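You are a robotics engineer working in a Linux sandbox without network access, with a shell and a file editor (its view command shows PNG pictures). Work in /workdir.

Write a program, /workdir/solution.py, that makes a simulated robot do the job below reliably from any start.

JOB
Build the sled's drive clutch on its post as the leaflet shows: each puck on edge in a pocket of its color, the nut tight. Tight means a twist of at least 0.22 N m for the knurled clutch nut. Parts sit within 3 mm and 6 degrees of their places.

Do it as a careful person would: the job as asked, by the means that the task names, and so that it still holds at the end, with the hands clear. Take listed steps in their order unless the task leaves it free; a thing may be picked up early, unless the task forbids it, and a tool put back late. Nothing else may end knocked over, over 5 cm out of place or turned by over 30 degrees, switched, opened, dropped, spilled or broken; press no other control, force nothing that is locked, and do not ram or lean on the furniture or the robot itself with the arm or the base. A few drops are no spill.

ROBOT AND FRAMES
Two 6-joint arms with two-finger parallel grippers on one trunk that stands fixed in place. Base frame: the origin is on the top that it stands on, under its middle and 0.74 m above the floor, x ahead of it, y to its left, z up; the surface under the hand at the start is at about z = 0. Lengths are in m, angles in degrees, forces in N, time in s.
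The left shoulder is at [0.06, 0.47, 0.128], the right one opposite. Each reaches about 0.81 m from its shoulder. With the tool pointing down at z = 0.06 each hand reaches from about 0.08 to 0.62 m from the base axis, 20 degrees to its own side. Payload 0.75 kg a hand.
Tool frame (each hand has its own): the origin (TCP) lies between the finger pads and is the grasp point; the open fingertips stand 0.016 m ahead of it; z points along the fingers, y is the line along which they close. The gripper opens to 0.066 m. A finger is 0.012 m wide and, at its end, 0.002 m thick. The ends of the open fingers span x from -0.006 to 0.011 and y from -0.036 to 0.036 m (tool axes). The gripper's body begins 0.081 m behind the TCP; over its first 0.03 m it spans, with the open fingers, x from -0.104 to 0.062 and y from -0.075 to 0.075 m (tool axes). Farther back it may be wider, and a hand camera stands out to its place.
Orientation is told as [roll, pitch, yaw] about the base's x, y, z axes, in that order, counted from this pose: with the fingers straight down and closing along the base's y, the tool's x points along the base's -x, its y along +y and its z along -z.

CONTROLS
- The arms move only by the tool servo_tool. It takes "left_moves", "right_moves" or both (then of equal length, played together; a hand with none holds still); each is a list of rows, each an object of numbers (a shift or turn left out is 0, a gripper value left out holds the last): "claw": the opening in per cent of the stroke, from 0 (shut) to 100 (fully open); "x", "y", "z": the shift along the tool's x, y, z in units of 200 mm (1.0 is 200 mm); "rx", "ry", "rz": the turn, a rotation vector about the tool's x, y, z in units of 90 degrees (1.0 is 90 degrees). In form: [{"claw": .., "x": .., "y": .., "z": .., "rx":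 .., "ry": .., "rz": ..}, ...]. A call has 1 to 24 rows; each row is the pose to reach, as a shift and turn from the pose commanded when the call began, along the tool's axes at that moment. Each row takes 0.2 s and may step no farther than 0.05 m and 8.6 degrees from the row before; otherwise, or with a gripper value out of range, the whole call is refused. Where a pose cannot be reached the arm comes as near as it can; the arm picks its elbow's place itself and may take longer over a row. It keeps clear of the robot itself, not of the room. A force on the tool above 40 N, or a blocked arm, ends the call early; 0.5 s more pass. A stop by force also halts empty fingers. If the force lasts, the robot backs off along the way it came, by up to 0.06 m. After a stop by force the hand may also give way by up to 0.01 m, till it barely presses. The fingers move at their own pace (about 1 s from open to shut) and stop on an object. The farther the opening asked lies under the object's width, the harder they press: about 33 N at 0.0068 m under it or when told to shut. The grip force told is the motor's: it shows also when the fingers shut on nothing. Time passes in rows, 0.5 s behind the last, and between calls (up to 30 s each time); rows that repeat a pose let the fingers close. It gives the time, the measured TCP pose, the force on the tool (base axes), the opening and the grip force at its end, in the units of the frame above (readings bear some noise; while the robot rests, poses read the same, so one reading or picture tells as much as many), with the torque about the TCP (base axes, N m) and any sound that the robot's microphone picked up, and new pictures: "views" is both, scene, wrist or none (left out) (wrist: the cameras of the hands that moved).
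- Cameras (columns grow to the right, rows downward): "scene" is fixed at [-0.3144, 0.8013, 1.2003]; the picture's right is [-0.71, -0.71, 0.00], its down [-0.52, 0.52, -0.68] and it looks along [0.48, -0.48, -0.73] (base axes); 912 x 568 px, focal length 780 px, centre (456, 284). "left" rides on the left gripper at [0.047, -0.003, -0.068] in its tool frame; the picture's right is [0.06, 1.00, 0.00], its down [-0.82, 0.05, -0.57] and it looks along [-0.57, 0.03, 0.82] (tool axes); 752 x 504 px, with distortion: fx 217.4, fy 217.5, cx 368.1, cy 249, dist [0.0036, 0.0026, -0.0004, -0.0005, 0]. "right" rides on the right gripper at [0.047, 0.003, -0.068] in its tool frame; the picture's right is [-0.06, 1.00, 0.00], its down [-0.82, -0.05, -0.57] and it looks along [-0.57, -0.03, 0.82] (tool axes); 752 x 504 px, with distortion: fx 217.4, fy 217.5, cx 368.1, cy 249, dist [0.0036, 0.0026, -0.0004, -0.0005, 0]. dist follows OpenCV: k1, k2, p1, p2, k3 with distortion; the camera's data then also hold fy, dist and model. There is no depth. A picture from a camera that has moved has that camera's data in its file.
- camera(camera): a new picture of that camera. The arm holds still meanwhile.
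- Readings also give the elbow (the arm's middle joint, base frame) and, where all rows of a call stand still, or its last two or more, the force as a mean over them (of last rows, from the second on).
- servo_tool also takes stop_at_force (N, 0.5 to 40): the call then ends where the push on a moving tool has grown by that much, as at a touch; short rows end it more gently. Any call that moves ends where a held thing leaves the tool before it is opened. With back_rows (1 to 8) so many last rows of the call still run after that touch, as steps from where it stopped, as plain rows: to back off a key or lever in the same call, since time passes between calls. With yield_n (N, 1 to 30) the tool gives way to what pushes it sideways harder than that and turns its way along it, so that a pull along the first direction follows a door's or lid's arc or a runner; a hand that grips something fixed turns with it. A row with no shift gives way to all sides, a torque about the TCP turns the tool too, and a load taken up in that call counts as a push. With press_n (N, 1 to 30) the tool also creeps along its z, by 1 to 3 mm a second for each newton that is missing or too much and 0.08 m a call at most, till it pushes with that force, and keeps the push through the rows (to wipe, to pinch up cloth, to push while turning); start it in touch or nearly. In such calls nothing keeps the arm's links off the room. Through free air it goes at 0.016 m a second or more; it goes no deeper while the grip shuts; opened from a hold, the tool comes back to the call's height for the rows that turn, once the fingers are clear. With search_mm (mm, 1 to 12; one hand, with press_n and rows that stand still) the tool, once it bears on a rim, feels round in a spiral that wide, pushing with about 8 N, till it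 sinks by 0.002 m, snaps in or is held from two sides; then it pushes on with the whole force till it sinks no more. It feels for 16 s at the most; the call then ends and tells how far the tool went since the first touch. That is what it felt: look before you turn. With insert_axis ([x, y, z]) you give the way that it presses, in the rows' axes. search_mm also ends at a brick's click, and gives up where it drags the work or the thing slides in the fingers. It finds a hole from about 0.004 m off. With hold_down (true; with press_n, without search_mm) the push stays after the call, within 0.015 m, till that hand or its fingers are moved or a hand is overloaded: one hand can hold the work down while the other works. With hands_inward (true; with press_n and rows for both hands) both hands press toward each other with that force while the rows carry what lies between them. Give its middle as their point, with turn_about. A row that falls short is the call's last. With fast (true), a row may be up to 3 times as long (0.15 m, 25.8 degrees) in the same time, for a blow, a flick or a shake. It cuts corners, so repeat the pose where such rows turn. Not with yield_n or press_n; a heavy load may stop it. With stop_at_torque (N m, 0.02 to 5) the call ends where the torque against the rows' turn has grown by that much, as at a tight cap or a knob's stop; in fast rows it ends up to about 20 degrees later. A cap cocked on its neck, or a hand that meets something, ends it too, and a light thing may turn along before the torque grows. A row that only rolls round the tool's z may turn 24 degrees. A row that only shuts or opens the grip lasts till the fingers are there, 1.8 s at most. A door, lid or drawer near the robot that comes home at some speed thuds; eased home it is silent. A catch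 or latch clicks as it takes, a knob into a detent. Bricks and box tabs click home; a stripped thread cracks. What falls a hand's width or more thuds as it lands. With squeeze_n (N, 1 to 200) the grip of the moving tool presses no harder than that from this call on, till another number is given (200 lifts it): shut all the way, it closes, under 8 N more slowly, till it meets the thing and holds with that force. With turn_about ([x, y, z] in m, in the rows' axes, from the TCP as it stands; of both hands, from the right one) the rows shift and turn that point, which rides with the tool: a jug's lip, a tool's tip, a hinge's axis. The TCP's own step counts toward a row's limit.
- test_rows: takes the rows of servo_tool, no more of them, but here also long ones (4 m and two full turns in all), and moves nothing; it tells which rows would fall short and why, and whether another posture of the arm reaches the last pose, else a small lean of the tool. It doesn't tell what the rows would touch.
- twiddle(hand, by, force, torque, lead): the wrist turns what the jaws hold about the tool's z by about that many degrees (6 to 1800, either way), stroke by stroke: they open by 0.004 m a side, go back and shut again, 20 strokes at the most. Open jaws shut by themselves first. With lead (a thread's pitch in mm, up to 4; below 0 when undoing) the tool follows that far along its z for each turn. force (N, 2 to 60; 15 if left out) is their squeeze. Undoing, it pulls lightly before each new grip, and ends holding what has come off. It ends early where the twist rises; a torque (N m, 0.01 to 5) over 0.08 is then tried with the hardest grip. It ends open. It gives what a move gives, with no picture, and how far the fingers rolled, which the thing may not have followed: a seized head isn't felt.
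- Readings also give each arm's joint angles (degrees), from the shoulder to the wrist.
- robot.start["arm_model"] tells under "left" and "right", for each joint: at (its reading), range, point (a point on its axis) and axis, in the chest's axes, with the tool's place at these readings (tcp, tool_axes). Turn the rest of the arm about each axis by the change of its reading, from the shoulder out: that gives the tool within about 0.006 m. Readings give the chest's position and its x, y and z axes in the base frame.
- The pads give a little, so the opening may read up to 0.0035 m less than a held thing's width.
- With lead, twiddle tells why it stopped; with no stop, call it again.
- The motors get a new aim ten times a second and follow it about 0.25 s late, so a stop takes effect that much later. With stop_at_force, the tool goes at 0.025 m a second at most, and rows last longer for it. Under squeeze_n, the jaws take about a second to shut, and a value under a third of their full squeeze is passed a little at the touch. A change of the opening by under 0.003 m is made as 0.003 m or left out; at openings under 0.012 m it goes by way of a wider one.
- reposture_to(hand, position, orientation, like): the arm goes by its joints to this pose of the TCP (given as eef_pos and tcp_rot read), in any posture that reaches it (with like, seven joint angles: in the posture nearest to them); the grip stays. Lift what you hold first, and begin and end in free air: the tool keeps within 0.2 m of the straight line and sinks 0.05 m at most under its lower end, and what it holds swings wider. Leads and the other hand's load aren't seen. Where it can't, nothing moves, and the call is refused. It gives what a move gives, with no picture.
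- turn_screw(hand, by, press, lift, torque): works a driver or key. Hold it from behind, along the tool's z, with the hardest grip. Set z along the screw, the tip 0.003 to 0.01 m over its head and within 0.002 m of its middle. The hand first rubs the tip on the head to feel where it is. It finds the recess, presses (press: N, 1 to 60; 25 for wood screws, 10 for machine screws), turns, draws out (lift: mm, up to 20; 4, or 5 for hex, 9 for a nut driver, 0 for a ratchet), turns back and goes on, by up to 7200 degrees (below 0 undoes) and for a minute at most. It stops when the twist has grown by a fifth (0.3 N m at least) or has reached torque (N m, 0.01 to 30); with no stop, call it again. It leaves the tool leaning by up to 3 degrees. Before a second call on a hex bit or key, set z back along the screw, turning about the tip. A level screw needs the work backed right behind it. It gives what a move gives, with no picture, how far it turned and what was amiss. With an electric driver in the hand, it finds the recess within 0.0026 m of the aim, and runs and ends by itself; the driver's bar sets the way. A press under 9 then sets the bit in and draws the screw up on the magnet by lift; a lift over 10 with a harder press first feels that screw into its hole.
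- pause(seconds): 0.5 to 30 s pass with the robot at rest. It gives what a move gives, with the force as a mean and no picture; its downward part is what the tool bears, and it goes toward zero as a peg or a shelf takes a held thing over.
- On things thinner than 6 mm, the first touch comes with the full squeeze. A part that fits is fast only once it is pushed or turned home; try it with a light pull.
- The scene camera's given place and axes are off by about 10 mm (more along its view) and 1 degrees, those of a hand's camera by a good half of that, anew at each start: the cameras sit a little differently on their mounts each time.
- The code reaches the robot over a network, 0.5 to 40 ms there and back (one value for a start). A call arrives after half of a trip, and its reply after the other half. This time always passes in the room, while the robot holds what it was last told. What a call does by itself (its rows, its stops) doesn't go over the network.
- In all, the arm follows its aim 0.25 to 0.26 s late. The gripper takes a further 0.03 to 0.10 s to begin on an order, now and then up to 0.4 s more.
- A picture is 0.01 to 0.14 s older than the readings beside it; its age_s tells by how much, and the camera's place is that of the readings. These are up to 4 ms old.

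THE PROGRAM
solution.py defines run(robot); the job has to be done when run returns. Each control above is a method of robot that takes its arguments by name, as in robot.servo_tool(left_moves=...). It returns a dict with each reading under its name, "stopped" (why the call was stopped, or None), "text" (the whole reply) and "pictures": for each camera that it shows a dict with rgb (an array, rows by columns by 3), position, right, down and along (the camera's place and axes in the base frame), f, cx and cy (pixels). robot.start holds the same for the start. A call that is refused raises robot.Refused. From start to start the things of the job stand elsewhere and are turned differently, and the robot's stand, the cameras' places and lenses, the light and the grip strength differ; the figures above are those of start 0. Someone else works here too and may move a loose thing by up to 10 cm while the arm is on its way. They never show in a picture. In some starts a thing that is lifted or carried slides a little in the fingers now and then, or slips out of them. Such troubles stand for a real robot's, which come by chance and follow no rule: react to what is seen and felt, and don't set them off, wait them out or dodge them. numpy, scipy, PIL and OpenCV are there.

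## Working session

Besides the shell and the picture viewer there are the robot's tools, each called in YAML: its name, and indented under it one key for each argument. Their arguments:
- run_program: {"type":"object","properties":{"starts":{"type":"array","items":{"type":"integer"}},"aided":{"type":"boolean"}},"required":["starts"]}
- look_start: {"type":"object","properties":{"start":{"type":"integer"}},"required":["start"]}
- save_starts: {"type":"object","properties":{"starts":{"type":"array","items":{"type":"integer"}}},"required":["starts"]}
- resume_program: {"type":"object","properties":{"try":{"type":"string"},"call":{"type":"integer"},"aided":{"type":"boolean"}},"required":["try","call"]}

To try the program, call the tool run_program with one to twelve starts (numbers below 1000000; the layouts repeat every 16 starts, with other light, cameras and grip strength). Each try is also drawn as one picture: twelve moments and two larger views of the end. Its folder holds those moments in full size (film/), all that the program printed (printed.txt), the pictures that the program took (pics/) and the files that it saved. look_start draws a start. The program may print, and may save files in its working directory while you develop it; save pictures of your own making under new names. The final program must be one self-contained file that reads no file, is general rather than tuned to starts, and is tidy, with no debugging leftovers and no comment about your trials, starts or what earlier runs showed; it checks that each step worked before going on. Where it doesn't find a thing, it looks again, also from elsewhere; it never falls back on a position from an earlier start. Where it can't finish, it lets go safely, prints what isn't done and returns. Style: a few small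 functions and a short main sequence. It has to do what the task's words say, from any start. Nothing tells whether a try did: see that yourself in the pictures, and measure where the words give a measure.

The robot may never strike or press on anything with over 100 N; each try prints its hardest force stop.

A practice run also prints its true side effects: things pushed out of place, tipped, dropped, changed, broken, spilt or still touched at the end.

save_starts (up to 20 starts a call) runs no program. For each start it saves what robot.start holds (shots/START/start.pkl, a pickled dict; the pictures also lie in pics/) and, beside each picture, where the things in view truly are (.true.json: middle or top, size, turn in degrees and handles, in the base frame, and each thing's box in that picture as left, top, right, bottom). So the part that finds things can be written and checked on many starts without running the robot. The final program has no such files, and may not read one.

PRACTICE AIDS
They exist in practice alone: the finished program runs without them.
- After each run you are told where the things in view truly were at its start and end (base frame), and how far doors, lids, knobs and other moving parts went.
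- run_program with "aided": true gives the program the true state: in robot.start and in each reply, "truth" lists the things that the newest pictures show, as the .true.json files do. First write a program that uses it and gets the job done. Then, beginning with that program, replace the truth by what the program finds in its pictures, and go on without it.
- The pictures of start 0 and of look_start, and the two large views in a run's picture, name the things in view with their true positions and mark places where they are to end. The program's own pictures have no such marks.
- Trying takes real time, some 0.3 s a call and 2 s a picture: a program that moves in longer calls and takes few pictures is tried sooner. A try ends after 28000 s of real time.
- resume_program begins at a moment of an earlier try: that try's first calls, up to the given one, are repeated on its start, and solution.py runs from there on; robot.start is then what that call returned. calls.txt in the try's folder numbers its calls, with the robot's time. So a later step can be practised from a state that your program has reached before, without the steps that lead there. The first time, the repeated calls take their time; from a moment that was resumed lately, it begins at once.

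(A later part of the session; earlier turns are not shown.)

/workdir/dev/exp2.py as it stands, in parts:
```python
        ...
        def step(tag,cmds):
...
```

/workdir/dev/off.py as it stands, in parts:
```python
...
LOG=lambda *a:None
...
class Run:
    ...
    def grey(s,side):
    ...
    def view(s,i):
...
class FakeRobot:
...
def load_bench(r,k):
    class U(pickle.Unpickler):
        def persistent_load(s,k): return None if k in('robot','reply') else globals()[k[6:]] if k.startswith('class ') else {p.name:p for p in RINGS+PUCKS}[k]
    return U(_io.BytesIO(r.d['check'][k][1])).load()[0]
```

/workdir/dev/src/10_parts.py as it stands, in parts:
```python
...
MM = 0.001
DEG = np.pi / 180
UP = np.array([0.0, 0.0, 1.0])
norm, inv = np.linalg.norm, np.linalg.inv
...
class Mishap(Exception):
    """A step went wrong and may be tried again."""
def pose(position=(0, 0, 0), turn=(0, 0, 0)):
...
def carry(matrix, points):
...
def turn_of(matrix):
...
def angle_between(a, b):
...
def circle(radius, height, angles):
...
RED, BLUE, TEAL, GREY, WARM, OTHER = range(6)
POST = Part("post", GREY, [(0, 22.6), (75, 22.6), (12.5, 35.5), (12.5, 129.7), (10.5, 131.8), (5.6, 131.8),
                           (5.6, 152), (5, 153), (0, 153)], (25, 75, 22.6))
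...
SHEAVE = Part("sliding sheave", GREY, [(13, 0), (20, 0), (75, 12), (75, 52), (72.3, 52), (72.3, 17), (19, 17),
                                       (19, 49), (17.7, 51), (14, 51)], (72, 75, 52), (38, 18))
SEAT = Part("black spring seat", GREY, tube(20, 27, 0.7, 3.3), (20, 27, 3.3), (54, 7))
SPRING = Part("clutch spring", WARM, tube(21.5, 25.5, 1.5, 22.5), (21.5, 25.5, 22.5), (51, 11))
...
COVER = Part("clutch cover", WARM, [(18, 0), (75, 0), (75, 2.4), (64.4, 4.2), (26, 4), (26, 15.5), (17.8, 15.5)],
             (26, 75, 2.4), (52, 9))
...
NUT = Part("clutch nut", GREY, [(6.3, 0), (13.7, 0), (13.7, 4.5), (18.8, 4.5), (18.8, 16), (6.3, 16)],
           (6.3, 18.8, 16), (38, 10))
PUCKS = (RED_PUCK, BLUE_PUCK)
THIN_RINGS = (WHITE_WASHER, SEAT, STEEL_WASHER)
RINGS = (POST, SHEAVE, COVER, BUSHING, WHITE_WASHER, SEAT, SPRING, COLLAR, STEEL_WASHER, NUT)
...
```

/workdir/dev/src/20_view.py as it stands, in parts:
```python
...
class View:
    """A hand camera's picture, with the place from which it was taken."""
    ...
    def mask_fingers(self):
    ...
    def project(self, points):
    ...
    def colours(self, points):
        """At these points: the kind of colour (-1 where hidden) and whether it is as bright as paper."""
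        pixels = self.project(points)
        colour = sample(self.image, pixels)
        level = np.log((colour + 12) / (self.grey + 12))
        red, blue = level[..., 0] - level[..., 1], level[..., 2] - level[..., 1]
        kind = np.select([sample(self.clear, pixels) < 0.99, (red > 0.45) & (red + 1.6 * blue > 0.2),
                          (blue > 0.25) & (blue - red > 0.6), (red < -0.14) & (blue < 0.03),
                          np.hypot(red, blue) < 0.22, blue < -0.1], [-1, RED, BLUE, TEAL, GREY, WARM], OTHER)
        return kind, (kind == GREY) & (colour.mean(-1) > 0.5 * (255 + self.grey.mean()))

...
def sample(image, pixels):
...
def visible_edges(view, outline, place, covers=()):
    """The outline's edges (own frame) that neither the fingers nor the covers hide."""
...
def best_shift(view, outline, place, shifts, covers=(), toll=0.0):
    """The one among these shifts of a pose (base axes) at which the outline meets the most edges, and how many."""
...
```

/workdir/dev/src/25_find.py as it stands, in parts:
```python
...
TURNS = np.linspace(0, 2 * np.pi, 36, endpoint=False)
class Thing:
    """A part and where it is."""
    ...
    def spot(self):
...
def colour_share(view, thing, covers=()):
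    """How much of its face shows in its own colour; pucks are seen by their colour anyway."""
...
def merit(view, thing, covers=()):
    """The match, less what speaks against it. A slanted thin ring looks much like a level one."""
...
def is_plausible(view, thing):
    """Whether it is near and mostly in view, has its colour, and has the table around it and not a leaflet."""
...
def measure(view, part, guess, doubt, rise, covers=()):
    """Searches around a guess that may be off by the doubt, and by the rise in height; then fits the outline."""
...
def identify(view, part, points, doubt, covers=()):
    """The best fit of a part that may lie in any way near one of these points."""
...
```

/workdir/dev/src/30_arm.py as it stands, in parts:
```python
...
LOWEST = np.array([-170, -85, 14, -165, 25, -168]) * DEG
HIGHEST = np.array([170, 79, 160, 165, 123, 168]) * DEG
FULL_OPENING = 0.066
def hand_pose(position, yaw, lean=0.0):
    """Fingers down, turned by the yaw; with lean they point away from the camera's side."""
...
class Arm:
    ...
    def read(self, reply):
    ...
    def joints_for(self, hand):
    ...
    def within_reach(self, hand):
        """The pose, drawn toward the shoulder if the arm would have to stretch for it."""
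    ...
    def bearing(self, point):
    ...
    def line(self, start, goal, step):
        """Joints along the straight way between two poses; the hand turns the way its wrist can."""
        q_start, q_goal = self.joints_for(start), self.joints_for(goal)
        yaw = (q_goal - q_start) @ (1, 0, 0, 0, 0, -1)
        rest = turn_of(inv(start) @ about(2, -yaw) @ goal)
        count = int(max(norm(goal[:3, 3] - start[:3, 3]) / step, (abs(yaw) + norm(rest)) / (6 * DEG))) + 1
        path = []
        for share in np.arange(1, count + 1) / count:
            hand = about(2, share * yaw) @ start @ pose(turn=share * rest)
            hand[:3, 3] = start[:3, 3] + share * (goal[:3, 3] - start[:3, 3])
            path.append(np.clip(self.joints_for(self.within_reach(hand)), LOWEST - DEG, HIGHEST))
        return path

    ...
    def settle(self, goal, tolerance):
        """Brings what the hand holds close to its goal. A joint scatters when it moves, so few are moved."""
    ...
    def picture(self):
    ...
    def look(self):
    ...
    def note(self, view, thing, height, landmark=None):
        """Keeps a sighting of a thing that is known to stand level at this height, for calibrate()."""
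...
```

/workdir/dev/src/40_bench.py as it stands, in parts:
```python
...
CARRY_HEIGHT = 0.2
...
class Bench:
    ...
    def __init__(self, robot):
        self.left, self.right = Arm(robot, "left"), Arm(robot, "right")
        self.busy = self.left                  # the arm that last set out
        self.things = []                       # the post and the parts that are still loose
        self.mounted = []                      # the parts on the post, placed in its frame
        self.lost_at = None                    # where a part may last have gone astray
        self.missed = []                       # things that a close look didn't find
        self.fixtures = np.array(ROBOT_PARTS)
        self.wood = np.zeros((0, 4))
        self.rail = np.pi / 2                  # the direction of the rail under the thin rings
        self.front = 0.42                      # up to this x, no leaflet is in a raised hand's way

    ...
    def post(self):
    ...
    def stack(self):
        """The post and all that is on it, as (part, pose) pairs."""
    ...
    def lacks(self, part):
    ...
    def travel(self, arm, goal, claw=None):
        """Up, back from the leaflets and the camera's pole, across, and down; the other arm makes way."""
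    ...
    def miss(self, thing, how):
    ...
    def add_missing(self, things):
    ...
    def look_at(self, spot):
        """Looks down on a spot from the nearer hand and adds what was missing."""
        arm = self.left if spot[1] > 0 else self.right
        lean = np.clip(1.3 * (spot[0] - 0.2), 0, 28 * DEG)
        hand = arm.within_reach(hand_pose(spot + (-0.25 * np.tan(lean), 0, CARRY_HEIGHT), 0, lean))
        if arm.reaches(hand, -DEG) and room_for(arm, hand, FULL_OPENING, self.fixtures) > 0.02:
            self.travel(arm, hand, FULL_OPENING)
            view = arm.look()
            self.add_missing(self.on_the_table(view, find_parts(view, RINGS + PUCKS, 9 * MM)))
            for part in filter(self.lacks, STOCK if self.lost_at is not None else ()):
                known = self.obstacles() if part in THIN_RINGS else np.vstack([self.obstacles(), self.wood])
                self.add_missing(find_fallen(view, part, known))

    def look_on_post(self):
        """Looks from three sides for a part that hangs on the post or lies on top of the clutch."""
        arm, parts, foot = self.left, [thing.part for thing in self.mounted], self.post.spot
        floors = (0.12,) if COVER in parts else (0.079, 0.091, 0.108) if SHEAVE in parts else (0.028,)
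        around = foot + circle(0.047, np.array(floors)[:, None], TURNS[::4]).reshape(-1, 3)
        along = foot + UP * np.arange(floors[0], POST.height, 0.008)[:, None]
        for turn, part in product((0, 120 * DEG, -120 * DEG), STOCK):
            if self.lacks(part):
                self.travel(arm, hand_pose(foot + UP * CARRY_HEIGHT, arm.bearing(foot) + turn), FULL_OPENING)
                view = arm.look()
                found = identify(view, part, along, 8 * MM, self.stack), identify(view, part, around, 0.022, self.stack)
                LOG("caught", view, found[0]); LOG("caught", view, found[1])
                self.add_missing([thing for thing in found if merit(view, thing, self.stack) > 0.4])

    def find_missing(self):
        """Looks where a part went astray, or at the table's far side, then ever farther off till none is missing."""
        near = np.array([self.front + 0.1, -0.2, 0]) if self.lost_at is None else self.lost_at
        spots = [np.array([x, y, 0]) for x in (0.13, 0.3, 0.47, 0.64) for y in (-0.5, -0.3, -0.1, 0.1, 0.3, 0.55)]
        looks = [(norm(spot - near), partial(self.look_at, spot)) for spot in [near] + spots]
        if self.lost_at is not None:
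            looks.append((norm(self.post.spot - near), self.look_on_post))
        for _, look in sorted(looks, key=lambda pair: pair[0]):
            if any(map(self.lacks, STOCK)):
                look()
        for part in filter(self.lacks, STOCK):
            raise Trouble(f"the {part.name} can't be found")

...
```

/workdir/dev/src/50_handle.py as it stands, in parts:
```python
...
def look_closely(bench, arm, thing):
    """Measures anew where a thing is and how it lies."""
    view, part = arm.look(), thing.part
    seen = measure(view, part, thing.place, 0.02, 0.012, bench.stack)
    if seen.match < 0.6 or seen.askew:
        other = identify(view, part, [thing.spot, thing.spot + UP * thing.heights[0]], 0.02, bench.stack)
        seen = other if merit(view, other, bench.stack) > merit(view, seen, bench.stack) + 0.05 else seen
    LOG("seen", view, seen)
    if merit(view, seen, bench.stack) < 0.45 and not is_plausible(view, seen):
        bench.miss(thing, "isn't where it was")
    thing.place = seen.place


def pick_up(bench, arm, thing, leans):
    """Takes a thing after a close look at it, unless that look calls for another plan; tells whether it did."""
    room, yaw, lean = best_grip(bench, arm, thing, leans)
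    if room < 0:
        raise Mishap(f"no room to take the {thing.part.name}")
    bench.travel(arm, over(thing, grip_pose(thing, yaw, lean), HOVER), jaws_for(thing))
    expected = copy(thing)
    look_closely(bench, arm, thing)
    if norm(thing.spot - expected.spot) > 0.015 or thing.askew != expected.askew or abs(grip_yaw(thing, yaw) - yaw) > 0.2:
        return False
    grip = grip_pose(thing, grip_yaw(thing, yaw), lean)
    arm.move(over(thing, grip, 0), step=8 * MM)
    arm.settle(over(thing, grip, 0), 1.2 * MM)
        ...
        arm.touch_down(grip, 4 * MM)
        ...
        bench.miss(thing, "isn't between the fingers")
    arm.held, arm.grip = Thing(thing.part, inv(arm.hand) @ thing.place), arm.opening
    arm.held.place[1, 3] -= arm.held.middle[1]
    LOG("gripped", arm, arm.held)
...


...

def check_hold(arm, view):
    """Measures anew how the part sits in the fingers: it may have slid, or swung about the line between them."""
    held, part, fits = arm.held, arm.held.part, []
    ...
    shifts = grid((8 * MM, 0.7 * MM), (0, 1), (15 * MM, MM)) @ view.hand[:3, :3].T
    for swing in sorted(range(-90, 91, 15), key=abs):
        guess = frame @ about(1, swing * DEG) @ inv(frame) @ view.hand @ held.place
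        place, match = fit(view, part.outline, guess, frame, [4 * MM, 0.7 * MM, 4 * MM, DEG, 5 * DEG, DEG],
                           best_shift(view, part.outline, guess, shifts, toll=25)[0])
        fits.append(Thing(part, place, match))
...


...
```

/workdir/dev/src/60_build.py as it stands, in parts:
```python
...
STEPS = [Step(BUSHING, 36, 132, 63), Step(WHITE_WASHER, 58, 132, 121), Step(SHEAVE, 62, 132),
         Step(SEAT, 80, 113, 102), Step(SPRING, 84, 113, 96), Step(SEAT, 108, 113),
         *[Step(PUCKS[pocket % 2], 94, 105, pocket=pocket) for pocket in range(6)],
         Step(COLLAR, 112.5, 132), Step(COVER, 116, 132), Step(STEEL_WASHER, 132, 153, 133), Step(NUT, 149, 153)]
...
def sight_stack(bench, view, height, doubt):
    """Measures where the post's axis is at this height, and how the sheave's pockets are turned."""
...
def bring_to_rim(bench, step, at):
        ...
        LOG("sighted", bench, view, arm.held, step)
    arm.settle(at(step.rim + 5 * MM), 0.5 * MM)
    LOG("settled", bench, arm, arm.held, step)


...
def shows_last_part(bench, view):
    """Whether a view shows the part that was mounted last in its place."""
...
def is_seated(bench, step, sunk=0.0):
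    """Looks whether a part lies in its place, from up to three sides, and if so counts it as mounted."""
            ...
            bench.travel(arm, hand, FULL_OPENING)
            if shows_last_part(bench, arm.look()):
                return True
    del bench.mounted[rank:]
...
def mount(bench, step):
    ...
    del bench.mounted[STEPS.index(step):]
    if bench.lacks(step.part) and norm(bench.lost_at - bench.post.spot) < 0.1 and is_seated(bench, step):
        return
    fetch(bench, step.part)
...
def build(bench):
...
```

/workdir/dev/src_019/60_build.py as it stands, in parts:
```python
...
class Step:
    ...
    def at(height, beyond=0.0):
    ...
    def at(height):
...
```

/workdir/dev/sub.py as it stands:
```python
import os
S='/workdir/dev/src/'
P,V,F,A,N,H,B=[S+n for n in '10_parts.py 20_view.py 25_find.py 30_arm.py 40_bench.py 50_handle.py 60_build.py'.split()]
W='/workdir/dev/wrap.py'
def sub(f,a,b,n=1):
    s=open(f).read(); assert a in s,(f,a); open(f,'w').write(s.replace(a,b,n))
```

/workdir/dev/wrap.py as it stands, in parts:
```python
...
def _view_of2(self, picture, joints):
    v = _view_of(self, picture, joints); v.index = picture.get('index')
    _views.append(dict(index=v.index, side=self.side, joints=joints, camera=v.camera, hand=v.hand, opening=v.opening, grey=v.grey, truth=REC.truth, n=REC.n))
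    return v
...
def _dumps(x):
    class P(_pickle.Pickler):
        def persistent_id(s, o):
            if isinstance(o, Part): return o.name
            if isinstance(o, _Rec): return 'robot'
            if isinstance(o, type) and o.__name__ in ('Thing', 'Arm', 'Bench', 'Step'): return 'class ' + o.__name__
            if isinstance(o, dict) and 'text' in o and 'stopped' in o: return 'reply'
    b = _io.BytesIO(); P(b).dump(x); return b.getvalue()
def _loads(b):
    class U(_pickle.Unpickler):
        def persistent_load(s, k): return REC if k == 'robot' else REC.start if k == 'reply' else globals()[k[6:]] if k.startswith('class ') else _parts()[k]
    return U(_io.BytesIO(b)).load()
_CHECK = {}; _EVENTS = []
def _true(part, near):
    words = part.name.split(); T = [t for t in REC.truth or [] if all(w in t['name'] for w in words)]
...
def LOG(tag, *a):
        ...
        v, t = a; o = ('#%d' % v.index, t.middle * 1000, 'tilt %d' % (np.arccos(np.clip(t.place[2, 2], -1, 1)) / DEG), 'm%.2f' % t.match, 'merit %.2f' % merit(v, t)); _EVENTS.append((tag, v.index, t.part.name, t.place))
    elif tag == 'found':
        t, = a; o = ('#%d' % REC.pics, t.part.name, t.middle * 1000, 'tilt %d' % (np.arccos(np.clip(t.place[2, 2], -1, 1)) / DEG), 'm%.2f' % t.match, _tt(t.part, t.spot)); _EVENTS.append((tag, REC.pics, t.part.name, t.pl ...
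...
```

View /workdir/v/a.png

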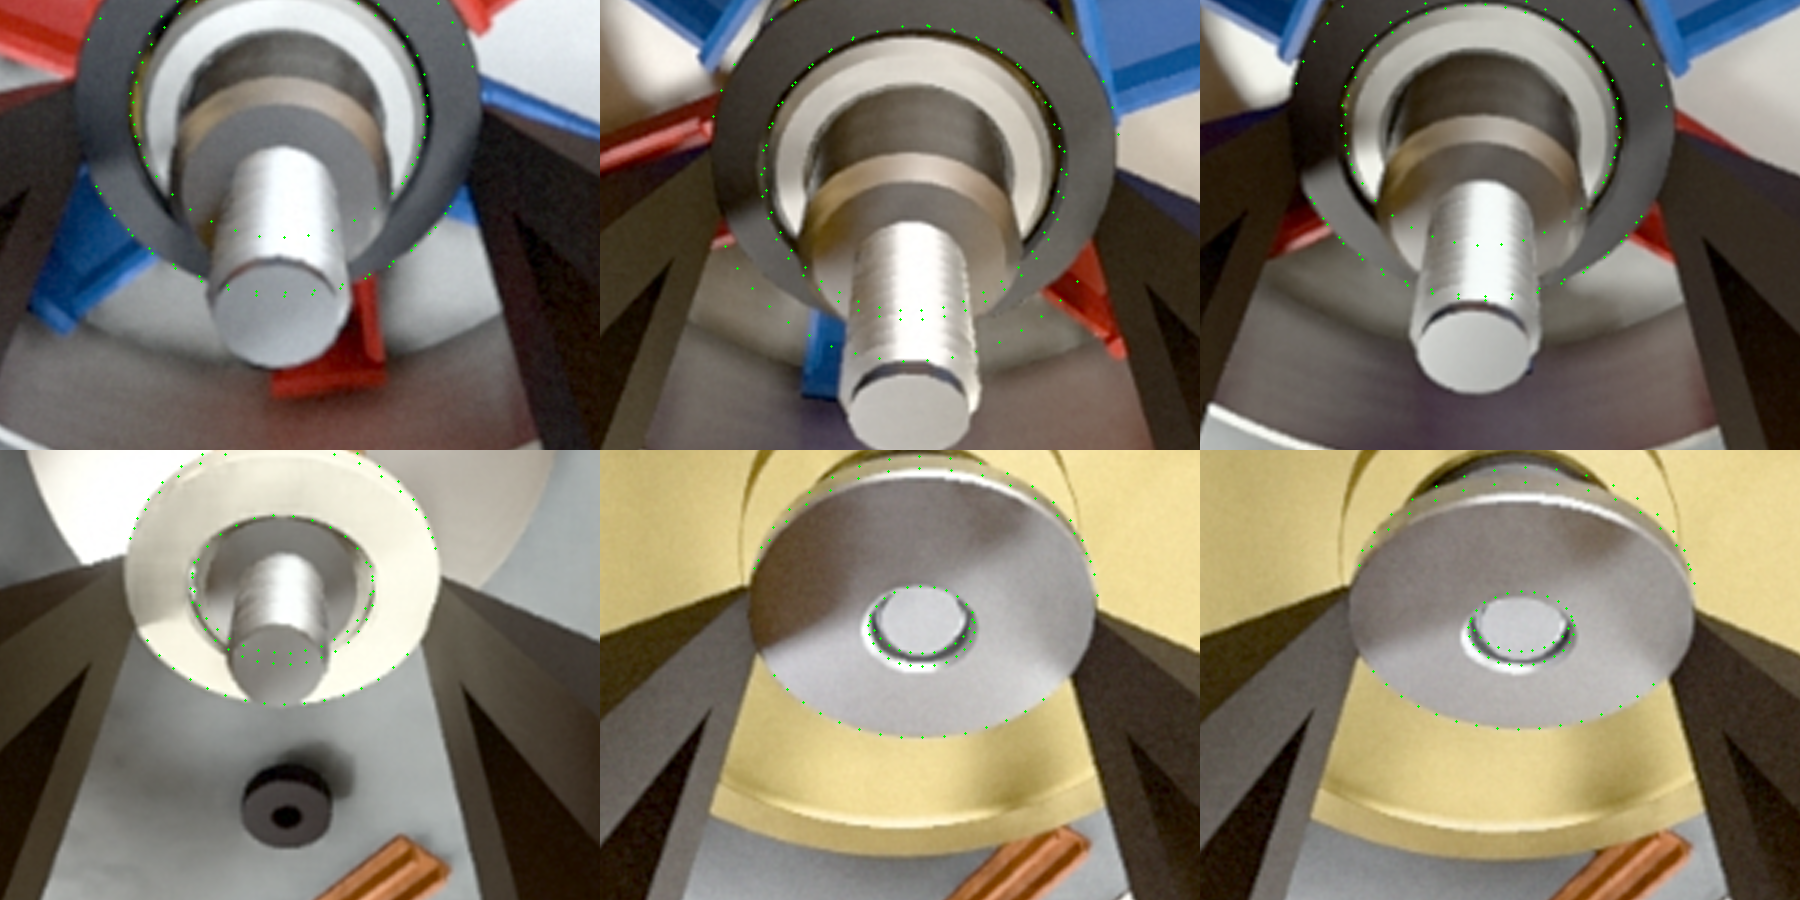

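```bash
cd /workdir/dev; cat > col1.py <<'E'
from off import *
import collections
P={p.name:p for p in RINGS+PUCKS};R=collections.defaultdict(list)
for d in sorted(sum((glob.glob('/workdir/runs/%s*'%g) for g in sys.argv[1:]),[])):
    if not os.path.exists(d+'/log.pkl'): continue
    r=Run(d)
    for tag,i,n,pl in r.d['events']:
        if tag!='seen' or P[n] in PUCKS or i not in r.by: continue
        v=r.view(i);t=Thing(P[n],pl)
        T=[x for x in v.truth or [] if all(w in x['name'] for w in n.split())]
        if not T or min(norm(np.array(x['centre'][:2])-t.spot[:2]) for x in T)>.03: continue
        c=sample(v.image,v.project(t.face)).mean(0)
        R[n].append((colour_share(v,t),c.mean()/v.grey.mean(),os.path.basename(d),i))
for n,L in R.items():
    L.sort();print(n,len(L),'light min %.2f med %.2f'%(min(x[1] for x in L),np.median([x[1] for x in L])),[('%.2f'%a,'%.2f'%b,c,i) for a,b,c,i in L[:5] if a<.6])
E
timeout 550 python3 col1.py 018 019 02[2-9] 032
```

```text
bronze bushing 31 light min 0.68 med 1.00 []
white thrust washer 47 light min 1.05 med 1.67 []
sliding sheave 29 light min 0.41 med 1.29 [('0.35', '0.41', '022_start15', 34)]
black spring seat 122 light min 0.13 med 0.44 [('0.06', '0.56', '022_start12', 50), ('0.06', '0.58', '022_start12', 52), ('0.06', '0.66', '022_start12', 35), ('0.06', '0.72', '022_start12', 34), ('0.06', '0.95', '022_start9', 55)]
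clutch spring 25 light min 0.75 med 1.14 []
stepped collar 36 light min 0.18 med 0.63 []
clutch cover 21 light min 0.89 med 1.17 []
steel washer 40 light min 0.52 med 1.24 [('0.36', '0.52', '032_start97', 133)]
clutch nut 30 light min 0.04 med 0.28 [('0.00', '0.07', '019_start10', 101), ('0.11', '0.04', '032_start97', 148), ('0.56', '0.14', '018_start0', 94), ('0.56', '0.14', '019_start12', 104)]
```

```bash
cd /workdir/dev; cat ph1.py; grep -h "caught #\|found #" ../runs/030*/dev.txt | cut -c1-120 | head -60; ls -d ../runs/03*
```

```text
"""phantoms of the slow search in survey pictures"""
from off import *
import time
ims=[]
for d in sys.argv[1:]:
    r=Run('/workdir/runs/'+d);b=load_bench(r,0)
    for t in b.things:
        if t.part.colour==WARM: b.wood=b.wood[norm(b.wood[:,:2]-t.spot[:2],axis=1)>t.part.radius+.025]
    for i in (1,2,4,7,8,10):
        v=r.view(i)
        for part in (BUSHING,NUT,SPRING,COLLAR):
            t0=time.process_time()
            known=b.obstacles() if part in THIN_RINGS else np.vstack([b.obstacles(),b.wood])
            for t in find_fallen(v,part,known):
                if t.match>.42 and not any(t.overlaps(o) for o in b.things):
                    print(d,i,len(ims),part.name,(t.middle*1000).round(),'t%d'%(np.arccos(t.place[2,2])/DEG),'%.2f'%t.match,'%.0fs'%(time.process_time()-t0),flush=True)
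                    im=cv2.resize(overlay(v,[(part.outline,t.place)],pad=25),(240,240));cv2.putText(im,str(len(ims)),(5,20),0,.7,(255,255,0),2);ims.append(im)
if ims: mont(ims[:42],7,'/workdir/v/ph_%s.png'%sys.argv[1])
  found #5 bronze bushing [349.1 -52.6  15.5] tilt 31 m0.52 TRUE [345 -60] z0 tilt0
  found #22 black spring seat [361.2 137.9   9.8] tilt 0 m0.63 TRUE [357 132] z0 tilt0
  caught #29 [255.8  86.2  95.2] tilt 0 m0.36 merit 0.36
  caught #29 [267.1  43.5 105.7] tilt 0 m0.36 merit 0.36
  caught #30 [257.6  78.5 115.8] tilt 0 m0.39 merit 0.39
  caught #30 [264.5  49.6 106.5] tilt 39 m0.57 merit 0.45
  found #30 black spring seat [264.5  49.6 106.5] tilt 39 m0.57 TRUE [258  44] z85 tilt29
  caught #43 [256.4  84.4  99.2] tilt 21 m0.47 merit 0.32
  caught #43 [292.7  44.3 113.4] tilt 39 m0.79 merit 0.79
  found #43 clutch spring [292.7  44.3 113.4] tilt 39 m0.79 TRUE [284  43] z82 tilt139
  caught #56 [253.7  87.5 134. ] tilt 0 m0.46 merit 0.46
  caught #56 [298.7 104.1  93.9] tilt 0 m0.35 merit 0.20
  found #56 black spring seat [253.7  87.5 134. ] tilt 0 m0.46 TRUE [250  81] z80 tilt0
  caught #62 [253.6  87.3 134.5] tilt 0 m0.52 merit 0.52
  caught #62 [299.5 103.9  93.2] tilt 0 m0.33 merit 0.18
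  found #62 black spring seat [253.6  87.3 134.5] tilt 0 m0.52 TRUE [250  81] z80 tilt0
  caught #68 [256.5  75.  112.1] tilt 0 m0.58 merit 0.58
  caught #68 [299.3 104.   93. ] tilt 0 m0.32 merit 0.17
  found #68 black spring seat [256.5  75.  112.1] tilt 0 m0.58 TRUE [250  81] z80 tilt0
../runs/030_start9
../runs/031_start9
../runs/032_start101
../runs/032_start102
../runs/032_start103
../runs/032_start108
../runs/032_start111
../runs/032_start96
../runs/032_start97
../runs/032_start99
```

```bash
cd /workdir/dev; grep -c "caught #" ../runs/*/dev.txt | grep -v ":0"; grep -H -B1 "found #" ../runs/02[6-9]*/dev.txt ../runs/031*/dev.txt | grep -A1 "caught" | grep found | cut -c9-150; sed -n '/found #56/,/found #68/p' ../runs/030_start9/dev.txt | cut -c1-140 | head -40; cat drop.sh
```

```text
../runs/030_start9/dev.txt:12
../runs/032_start97/dev.txt:12
  found #56 black spring seat [253.7  87.5 134. ] tilt 0 m0.46 TRUE [250  81] z80 tilt0
  seen #57 black spring seat [254.5  85.1 122.5] tilt 0 m0.37 TRUE [250  81] z80 tilt0
  MISHAP 444 the black spring seat isn't between the fingers
  stack #58 [257.2  82.7   0.4] tilt [-0.  -0.2] yaw -17.7 m0.65
  seated #58 black spring seat [1.  1.1 1.1] a2 m0.29 TRUE [249  73] z102 tilt12
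  stack #59 [257.6  82.8   0. ] tilt [-0.2 -0.2] yaw -17.6 m0.62
  seated #59 black spring seat [-1.1 -0.7 -0.5] a1 m0.38 TRUE [249  73] z102 tilt12
  stack #60 [256.8  82.5   0.4] tilt [ 0.1 -0.3] yaw -17.7 m0.62
  seated #60 black spring seat [ 0.8 -0.1 -2.2] a2 m0.36 TRUE [249  73] z102 tilt12
  caught #62 [253.6  87.3 134.5] tilt 0 m0.52 merit 0.52
  caught #62 [299.5 103.9  93.2] tilt 0 m0.33 merit 0.18
  found #62 black spring seat [253.6  87.3 134.5] tilt 0 m0.52 TRUE [250  81] z80 tilt0
  seen #63 black spring seat [254.2  84.8 121.9] tilt 0 m0.40 TRUE [250  81] z80 tilt0
  MISHAP 465 the black spring seat isn't between the fingers
  stack #64 [256.9  82.7   0.5] tilt [-0.  -0.2] yaw -17.6 m0.62
  seated #64 black spring seat [ 0.7  0.6 -2.3] a2 m0.27 TRUE [249  73] z103 tilt10
  stack #65 [257.5  82.9   0. ] tilt [-0.2 -0.4] yaw -17.5 m0.63
  seated #65 black spring seat [-1.3 -0.6  0.1] a1 m0.41 TRUE [249  73] z103 tilt10
  stack #66 [256.6  82.5   0.5] tilt [ 0.1 -0.3] yaw -17.6 m0.62
  seated #66 black spring seat [ 0.6  0.3 -2.5] a3 m0.35 TRUE [249  73] z103 tilt10
  caught #68 [256.5  75.  112.1] tilt 0 m0.58 merit 0.58
  caught #68 [299.3 104.   93. ] tilt 0 m0.32 merit 0.17
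  found #68 black spring seat [256.5  75.  112.1] tilt 0 m0.58 TRUE [250  81] z80 tilt0
#!/bin/bash
# drop.sh RUN FIRST LAST "{step:(height,beyond,side)}"
cd /workdir/dev; (cat exp_drop.py; echo "LAST=$3; DROPS=$4") > /tmp/exp.py; python3 resume.py $1 $2 /tmp/exp.py | cut -c1-12grep: ../runs/031*/dev.txt: No such file or directory
```

```bash
cd /workdir/dev; cat > ph2.py <<'E'
from off import *
import time
def blank(view,covers):
    for part, place in covers:
        for pixel in view.project(carry(place, visible_edges(view, part.outline, place, covers)[0])):
            cv2.circle(M, tuple(np.int32(np.round(pixel)).tolist()), RAD, 0, -1)
def test(r,k,i,part,label):
    global M,RAD
    b=load_bench(r,k);b.left.held=None;out=[]
    v=r.view(i)
    try: sight_stack(b,v,.12,5*MM)
    except Mishap: pass
    parts=[t.part for t in b.mounted];foot=b.post.spot
    floors = (0.12,) if COVER in parts else (0.079, 0.091, 0.108) if SHEAVE in parts else (0.028,)
    around = foot + circle(0.047, np.array(floors)[:, None], TURNS[::4]).reshape(-1, 3)
    along = foot + UP * np.arange(floors[0], POST.height, 0.008)[:, None]
    for RAD in (0,3):
        v=r.view(i);M=v.clear.copy()
        if RAD: blank(v,b.stack)
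        v.clear=M
        for pts,dd in ((along,8*MM),)+(((around,.022),) if label=='POS*' else ()):
            t=identify(v,part,pts,dd,b.stack)
            out.append('%s t%3d m%.2f/%.2f'%(np.round((t.middle-foot)*1000).astype(int),np.arccos(t.place[2,2])/DEG,t.match,merit(v,t,b.stack)))
    print(label,k,i,part.name[:12].ljust(12),' | '.join(o.ljust(34) for o in out),flush=True)
if sys.argv[1]=='a':
    r=Run('/workdir/runs/030_start9')
    for k,i,p,l in ((3,30,SEAT,'POS*'),(4,43,SPRING,'POS*'),(5,56,SEAT,'POS'),(5,62,SEAT,'POS'),(5,68,SEAT,'POS')): test(r,k,i,p,l)
    r=Run('/workdir/runs/032_start97')
    for i in (153,172,173): test(r,15,i,NUT,'neg')
else:
  for d in sys.argv[1:]:
    r=Run('/workdir/runs/'+d);last={}
    idx=[i for tag,i,n,pl in r.d['events'] if tag=='seated']
    for k in (1,2,3,4,5,6,12,14,15):
        n=r.d['check'][k][0];i=max(i for i in idx if r.by[i]['n']<=n)
        test(r,k,i,STEPS[k].part,'neg')
E
(timeout 570 python3 ph2.py a > /tmp/a.txt 2>&1 &  timeout 570 python3 ph2.py 032_start96 032_start103 > /tmp/b.txt 2>&1; wait); cat /tmp/a.txt /tmp/b.txt
```

```text
POS* 3 30 black spring [  0  -5 115] t  0 m0.39/0.39      | [ 10 -35  96] t  0 m0.44/0.44      | [ 0 -2 91] t  0 m0.41/0.41         | [  9 -38 112] t  0 m0.34/0.34     
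POS* 4 43 clutch sprin [-3  2 95] t 22 m0.49/0.34         | [ 35 -38 113] t 39 m0.79/0.79      | [ 1 -3 94] t 22 m0.64/0.49         | [ 35 -38 114] t 39 m0.79/0.79     
POS 5 56 black spring [ -3   5 134] t  0 m0.47/0.47      | [  0  -8 112] t 14 m0.90/0.78     
POS 5 62 black spring [ -4   5 135] t  0 m0.52/0.52      | [  0  -4 117] t  7 m0.77/0.77     
POS 5 68 black spring [ -1  -8 112] t  0 m0.57/0.57      | [ -1  -6 114] t  5 m0.77/0.77     
neg 15 153 clutch nut   [ -3   4 147] t  1 m0.66/0.66      | [ -8   9 140] t 11 m0.28/0.28     
neg 15 172 clutch nut   [ -2  -5 147] t  1 m0.68/0.68      | [ -7  -9 136] t  1 m0.27/0.27     
neg 15 173 clutch nut   [  5  -1 149] t 13 m0.61/0.61      | [  9   5 132] t 20 m0.18/0.18     
neg 1 21 white thrust [-2  1 93] t  0 m0.24/0.24         | [ 0  1 85] t  0 m0.10/0.10        
neg 2 27 sliding shea [ 4 -5 58] t 16 m0.16/0.16         | [  2  -8 177] t 14 m0.10/0.10     
neg 3 32 black spring [ -1   3 110] t  0 m0.38/0.38      | [ -3   3 106] t  0 m0.34/0.34     
neg 4 38 clutch sprin [ -1   1 100] t 20 m0.44/0.29      | [ 2  0 96] t 16 m0.60/0.45        
neg 5 43 black spring [ -2   0 103] t 42 m0.46/0.34      | [ -1  -1 169] t 69 m0.22/0.10     
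neg 6 49 red puck     [  3   7 135] t 37 m0.25/0.25      | [  8  14 140] t 74 m0.55/0.55     
neg 12 76 stepped coll [  0   0 108] t179 m0.79/0.79      | [  1  -1 148] t179 m0.23/0.23     
neg 14 87 steel washer [ -8   6 156] t  1 m0.41/0.41      | [ -8   5 151] t  1 m0.64/0.49     
neg 15 93 clutch nut   [ -4   3 145] t  1 m0.74/0.74      | [ -9   8 146] t 17 m0.28/0.28     
neg 1 22 white thrust [-4 -2 68] t  0 m0.41/0.41         | [  1   1 126] t  0 m0.08/0.08     
neg 2 28 sliding shea [ 6 -3 66] t 16 m0.14/0.14         | [ -7  -7 182] t 14 m0.10/0.10     
neg 3 33 black spring [ -2   2 103] t  0 m0.37/0.37      | [ -2   2 108] t  0 m0.45/0.45     
neg 4 39 clutch sprin [-1  3 95] t 22 m0.49/0.34         | [ -2   3 104] t 15 m0.60/0.45     
neg 5 44 black spring [ -2   2 106] t  0 m0.49/0.34      | [ -1   0 115] t 42 m0.68/0.41     
neg 6 50 red puck     [  6   7 165] t 90 m0.25/0.25      | [ 17   3 137] t 78 m0.62/0.62     
neg 12 75 stepped coll [ -1  -1 108] t179 m0.76/0.76      | [  0   0 129] t163 m0.32/0.32     
neg 14 86 steel washer [ -8   6 153] t  0 m0.42/0.42      | [ -8   6 152] t  1 m0.73/0.58     
neg 15 92 clutch nut   [ -5   4 145] t  2 m0.69/0.69      | [-10  10 134] t 37 m0.32/0.32     
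```

```bash
cd /workdir/dev; python3 - <<'E'
from sub import *
# dark mirrors count as grey
sub(V,'''        kind = np.select([sample(self.clear, pixels) < 0.99, (red > 0.45) & (red + 1.6 * blue > 0.2),
                          (blue > 0.25) & (blue - red > 0.6), (red < -0.14) & (blue < 0.03),
                          np.hypot(red, blue) < 0.22, blue < -0.1], [-1, RED, BLUE, TEAL, GREY, WARM], OTHER)''',
'''        black = colour.mean(-1) < 0.2 * self.grey.mean()
        kind = np.select([sample(self.clear, pixels) < 0.99, (red > 0.45) & (red + 1.6 * blue > 0.2),
                          (blue > 0.25) & (blue - red > 0.6), (red < -0.14) & (blue < 0.03),
                          black | (np.hypot(red, blue) < 0.22), blue < -0.1], [-1, RED, BLUE, TEAL, GREY, WARM], OTHER)''')
sub(H,'''    if merit(view, seen, bench.stack) < 0.45 and not is_plausible(view, seen):
        bench.miss''','''    as_expected = seen.match > 0.45 and not seen.askew and norm(seen.middle - thing.middle) < 0.012
    if not (as_expected or merit(view, seen, bench.stack) > 0.45 or is_plausible(view, seen)):
        bench.miss''')
sub(H,'''        raise Mishap(f"no room to take the {thing.part.name}")''','''        bench.miss(thing, "has no room around it")''')
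sub(H,'''    arm.held, arm.grip = Thing(thing.part, inv(arm.hand) @ thing.place), arm.opening
''','''    arm.held, arm.grip, bench.handled = Thing(thing.part, inv(arm.hand) @ thing.place), arm.opening, thing.part
''')
sub(H,'def check_hold(arm, view):','def check_hold(arm, view, covers=()):')
sub(H,'''best_shift(view, part.outline, guess, shifts, toll=25)[0])''','''best_shift(view, part.outline, guess, shifts, covers, toll=25)[0], covers)''')
sub(B,'''    check_hold(arm, view)
    if angle_between(''','''    check_hold(arm, view, bench.stack[:1])
    if angle_between(''')
sub(N,'''        self.missed = []  ''','''        self.handled = None                    # the kind of part that was picked up last
        self.intact = None                     # the last view of the post with all in order
        self.missed = []  ''')
a=open(N).read();i=a.index('    def look_on_post(self):');j=a.index('    def find_missing(self):')
sub(N,a[i:j],'''    def look_on_post(self):
        """Looks from all sides whether the part handled last hangs on the post or lies on top of the clutch."""
        def is_new(thing):     # the clutch's own rims fit many a ring, but they showed before, too
            now, before = (measure(view, part, thing.place, 3 * MM, 3 * MM, self.stack) for view in (views[0], self.intact))
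            LOG("new", views[0], thing, now, before)
            return now.match > before.match + 0.12
        arm, part, foot, views = self.left, self.handled, self.post.spot, []
        mounted = [thing.part for thing in self.mounted]
        floors = (0.12,) if COVER in mounted else (0.079, 0.091, 0.108) if SHEAVE in mounted else (0.028,)
        around = foot + circle(0.047, np.array(floors)[:, None], TURNS[::4]).reshape(-1, 3)
        along = foot + UP * np.arange(floors[0], POST.height, 0.008)[:, None]
        sides = [hand_pose(foot + UP * CARRY_HEIGHT, arm.bearing(foot) + turn * DEG) for turn in (120, -120, 0)]
        for hand in [self.intact.hand] + sides:
            if self.lacks(part):
                self.travel(arm, hand, FULL_OPENING)
                views.append(arm.look())
                found = [identify(views[-1], part, *where, self.stack) for where in ((along, 8 * MM), (around, 0.022))]
                LOG("caught", views[-1], found[0]); LOG("caught", views[-1], found[1])
                self.add_missing([thing for thing in found if merit(views[-1], thing, self.stack) > 0.4 and is_new(thing)])

''')
sub(N,'''        if self.lost_at is not None:
            looks.append''','''        if self.handled:
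            looks.append''')
sub(N,'''            looks.append((norm(self.post.spot - near), self.look_on_post))''','''            looks.append((norm(self.post.spot - near), self.look_on_post))''')
sub(B,'''            view = arm.look()
            arm.note(view, sight_stack''','''            view = bench.intact = arm.look()
            arm.note(view, sight_stack''')
sub(B,'''            if shows_last_part(bench, arm.look()):
                return True''','''            view = arm.look()
            if shows_last_part(bench, view):
                bench.intact = view
                return True''')
sub(B,'''    if bench.lacks(step.part) and norm(bench.lost_at - bench.post.spot) < 0.1 and is_seated(bench, step):
        return''','''    astray = bench.handled is step.part and bench.lacks(step.part)
    if astray and norm(bench.lost_at - bench.post.spot) < 0.1 and is_seated(bench, step):
        return''')
# aim allows for the arc of the dip
sub(B,'''    arm.settle(at(step.rim + 5 * MM), 0.5 * MM)''','''    arc = (step.rim - arm.shoulder[2]) / norm((bench.post.spot - arm.shoulder)[:2])     # of the dip that follows
    arm.settle(at(step.rim + 5 * MM, -8 * MM * arc * is_ring), 0.5 * MM)''')
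# gentle joint steps near full stretch
sub(A,'''        path = []
        for share in np.arange(1, count + 1) / count:''','''        path = [q_start]
        for share in np.arange(1, count + 1) / count:''')
sub(A,'''            path.append(np.clip(self.joints_for(self.within_reach(hand)), LOWEST - DEG, HIGHEST))
        return path''','''            q = np.clip(self.joints_for(self.within_reach(hand)), LOWEST - DEG, HIGHEST)
            path.extend(np.linspace(path[-1], q, 2 + int(abs(q - path[-1])[2] / (6 * DEG)))[1:])    # near full stretch
        return path[1:]''')
sub(W,'''v.index = picture.get('index')
''','''v.index = picture.get('index'); v._pic = picture
''')
sub(W,'''            if isinstance(o, _Rec): return 'robot'
''','''            if isinstance(o, _Rec): return 'robot'
            if isinstance(o, View): return ('view', _pickle.dumps(({k: (np.uint8(x) if k == 'rgb' else x) for k, x in o._pic.items()}, o.camera, o.hand, o.opening, o.grey)))
''')
sub(W,'''        def persistent_load(s, k): return REC if''','''        def persistent_load(s, k):
            if isinstance(k, tuple):
                a = _pickle.loads(k[1]); v = View(*a); v.mask_fingers(); v._pic = a[0]; return v
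            return REC if''')
sub(W,'''    elif tag == 'found':''','''    elif tag == 'new':
        v, t, now, before = a; o = (t.middle * 1000, 'now %.2f before %.2f' % (now.match, before.match))
    elif tag == 'found':''')
sub('/workdir/dev/off.py','''        def persistent_load(s,k): return None if''','''        def persistent_load(s,k):
            if isinstance(k,tuple):
                v=View(*pickle.loads(k[1]));v.mask_fingers();return v
            return None if''')
E
cat > th1.py <<'E'
"""the hold check after the dip, with and without the post as a cover"""
from off import *
class Fake: holds=True
for d in sys.argv[1:]:
    r=Run('/workdir/runs/'+d);P={p.name:p for p in RINGS+PUCKS};L=open(r.dir+'/dev.txt').read().split('\n')
    held=[(i,n,pl) for tag,i,n,pl in r.d['events'] if tag=='held']
    for j,l in enumerate(L):
        if not l.startswith('  through'): continue
        i=int(L[j+1].split()[1][1:]);k=[h[0] for h in held].index(i);i0,n,pl0=held[k-1]
        if P[n] not in THIN_RINGS and 'all' not in os.environ: continue
        post=[pl for tag,ii,nn,pl in r.d['events'] if tag=='stack' and ii<=i][-1];post=pose(carry(post,UP*.13)-UP*.13)
        v=r.view(i);arm=Fake();before=inv(r.by[i0]['hand'])@pl0;out=[]
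        for covers in ((),[(POST,post)]):
            arm.held=Thing(P[n],before.copy());M=[]
            import off;off.LOG=lambda *a:M.append(a[-1])
            try: check_hold(arm,v,covers)
            except Mishap: pass
            out.append('%5.1f m%.2f'%(turn_of(arm.held.place@inv(before))[1]/DEG,M[0]))
        print(d,i,n[:12].ljust(12),out,l.split('TRUE')[-1],flush=True)
E
(python3 th1.py 032_start101 032_start102 032_start108 032_start97 >/tmp/a.txt 2>&1 & python3 th1.py 032_start96 032_start99 032_start103 032_start111 >/tmp/b.txt 2>&1; wait); cat /tmp/a.txt /tmp/b.txt | sort -k3,3 -s
```

```text
032_start101 38 black spring ['  3.4 m0.43', '  4.2 m0.59']  [-0.  0.] z102 tilt3
032_start101 49 black spring ['-47.4 m0.40', '-47.4 m0.47']  [-0. -1.] z108 tilt1
032_start101 54 black spring [' -2.1 m0.39', ' -2.0 m0.49']  [-0.  0.] z108 tilt1
032_start102 37 black spring [' -0.7 m0.40', ' -0.7 m0.55']  [ 0. -1.] z102 tilt1
032_start102 48 black spring ['-10.7 m0.34', '  2.8 m0.41']  [ 1. -0.] z108 tilt1
032_start102 53 black spring ['  0.8 m0.37', '  1.8 m0.50']  [ 1. -0.] z107 tilt1
032_start108 43 black spring ['  4.1 m0.37', '  4.2 m0.52']  [-0.  0.] z100 tilt2
032_start108 54 black spring ['-50.0 m0.36', '  2.6 m0.42']  [-0. -1.] z108 tilt0
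032_start108 59 black spring ['  2.5 m0.36', '  2.3 m0.46']  [-0.  0.] z108 tilt0
032_start97 58 black spring [' -0.4 m0.41', ' -0.5 m0.59']  [-1.  0.] z101 tilt2
032_start97 70 black spring ['  3.6 m0.37', '  3.5 m0.49']  [-0.  0.] z108 tilt1
032_start96 37 black spring [' -1.9 m0.43', ' -1.9 m0.57']  [-1.  1.] z102 tilt0
032_start96 48 black spring ['  0.6 m0.43', '  0.6 m0.53']  [ 1. -0.] z108 tilt1
032_start99 39 black spring ['  1.2 m0.40', '  1.4 m0.55']  [-1. -0.] z104 tilt0
032_start99 50 black spring [' -1.6 m0.43', ' -1.6 m0.55']  [-0. -0.] z107 tilt1
032_start103 38 black spring [' -0.1 m0.38', ' -0.1 m0.52']  [-1.  0.] z101 tilt1
032_start103 49 black spring [' -0.6 m0.42', ' -0.6 m0.52']  [-1.  0.] z108 tilt1
032_start111 40 black spring [' -2.1 m0.42', '  3.4 m0.60']  [ 1. -0.] z101 tilt2
032_start111 51 black spring [' -0.5 m0.43', ' -0.5 m0.56']  [-0. -0.] z108 tilt1
032_start101 98 steel washer ['  1.8 m0.51', '  1.9 m0.59']  [1. 0.] z143 tilt1
032_start102 97 steel washer ['  1.3 m0.54', '  1.4 m0.58']  [ 1. -1.] z143 tilt2
032_start108 106 steel washer ['  0.8 m0.52', '  0.6 m0.61']  [-0. -1.] z140 tilt4
032_start97 131 steel washer [' 13.2 m0.54', ' 13.2 m0.53']  [-0. -1.] z140 tilt16
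032_start97 136 steel washer [' 15.1 m0.53', ' 11.0 m0.52']  [-0. -1.] z140 tilt17
032_start97 141 steel washer [' 18.0 m0.39', ' 16.7 m0.41']  [-0. -1.] z136 tilt24
032_start97 146 steel washer ['  1.1 m0.61', '  1.1 m0.68']  [-0. -1.] z142 tilt4
032_start96 92 steel washer ['  0.1 m0.65', ' -0.0 m0.70']  [-0.  1.] z146 tilt0
032_start99 94 steel washer ['  1.8 m0.56', '  2.1 m0.61']  [-0. -0.] z144 tilt2
032_start103 91 steel washer ['  0.1 m0.56', '  0.1 m0.59']  [1. 0.] z142 tilt5
032_start111 95 steel washer ['  0.5 m0.55', ' -1.1 m0.61']  [-0. -0.] z144 tilt2
032_start101 27 white thrust [' -3.8 m0.34', ' -3.7 m0.50']  [-0.  0.] z117 tilt4
032_start102 26 white thrust [' -2.4 m0.42', ' -2.6 m0.61']  [ 0. -0.] z117 tilt5
032_start108 27 white thrust [' 12.4 m0.44', ' 12.5 m0.53']  [ 1. -1.] z120 tilt15
032_start108 32 white thrust ['  4.5 m0.51', '  4.4 m0.60']  [-0.  0.] z121 tilt11
032_start97 45 white thrust [' -2.3 m0.43', ' -2.2 m0.61']  [-0. -1.] z121 tilt3
032_start96 26 white thrust [' -2.5 m0.41', ' -2.7 m0.55']  [-0. -0.] z119 tilt3
032_start99 26 white thrust [' -1.7 m0.46', ' -1.8 m0.61']  [ 1. -1.] z118 tilt4
032_start103 27 white thrust [' -5.0 m0.42', ' -5.2 m0.56']  [-0. -1.] z118 tilt4
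032_start111 28 white thrust [' -0.1 m0.32', '  0.1 m0.51']  [-0. -0.] z118 tilt6
```

```bash
cd /workdir/dev; python3 - <<'E'
from sub import *
sub(H,'def check_hold(arm, view, covers=()):','def check_hold(arm, view, most_swing=90, covers=()):')
sub(H,'sorted(range(-90, 91, 15), key=abs)','sorted(range(-most_swing, most_swing + 1, 15), key=abs)')
sub(B,'check_hold(arm, view, bench.stack[:1])','check_hold(arm, view, 15, bench.stack[:1])')
E
cat > /tmp/exp.py <<'E'
def resume(bench, name, *rest):
    bench.handled = None
    build(bench)
E
python3 resume.py 032_start97 13 /tmp/exp.py
```

```text
call 637 [0, 1, 2, 3, 4, 5, 6, 7, 8, 9, 10, 11, 12, 13, 14, 15]
```

resume_program:
  try: "032_start97"
  call: 637
  aided: true

```text
start 97: the program ran to its end; ended at 2342 s after 407 calls; force stops 0; side effects: none; picture: runs/033_start97/film.png
truly, at the start (base frame, m): bronze bushing middle [0.141, 0.101, 0.011], turned -106.0 degrees; white thrust washer middle [0.465, -0.055, 0.016], turned -90.0 degrees; sliding sheave middle [0.205, 0.331, 0.026], turned 66.0 degrees; black spring seat middle [0.465, -0.13, 0.016], turned -90.0 degrees; black spring seat middle [0.463, -0.206, 0.016], turned -93.0 degrees; yellow clutch spring middle [0.378, 0.195, 0.012], turned 58.0 degrees; red clutch puck middle [0.255, -0.055, 0.019], turned -180.0 degrees; blue clutch puck middle [0.255, -0.151, 0.019], turned -180.0 degrees; red clutch puck middle [0.255, -0.103, 0.019], turned -180.0 degrees; blue clutch puck middle [0.255, -0.247, 0.019], turned -180.0 degrees; red clutch puck middle [0.255, -0.199, 0.019], turned -180.0 degrees; blue clutch puck middle [0.255, -0.295, 0.019], turned -180.0 degrees; stepped steel collar middle [0.159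, -0.233, 0.009], turned 9.0 degrees; clutch cover middle [0.553, 0.423, 0.008], turned 63.0 degrees; steel clutch washer middle [0.466, -0.28, 0.016], turned -90.0 degrees; knurled clutch nut middle [0.326, -0.017, 0.008], turned 42.0 degrees
truly, at the end (base frame, m): bronze bushing middle [0.299, 0.08, 0.047], turned -94.0 degrees; sliding sheave middle [0.3, 0.081, 0.088], turned 16.0 degrees; clutch cover middle [0.3, 0.079, 0.124], turned -38.0 degrees; steel clutch washer middle [0.3, 0.079, 0.134], turned -88.0 degrees; knurled clutch nut middle [0.3, 0.08, 0.144], turned -34.0 degrees; cracked wheel middle [0.4, -0.52, 0.022], turned -90.0 degrees; clutch leaflet middle [0.614, 0.05, 0.133], turned -90.0 degrees; wheel middle [0.3, -0.78, 0.17], turned -90.0 degrees; wheel middle [0.3, -0.78, 0.104], turned -90.0 degrees; wheel middle [0.3, -0.78, 0.038], turned -90.0 degrees
Mishap: the clutch cover isn't where it was
Trouble("the nut doesn't get tight")
cpu 11 calls 1044 time 2342 checkpoint [16]
```

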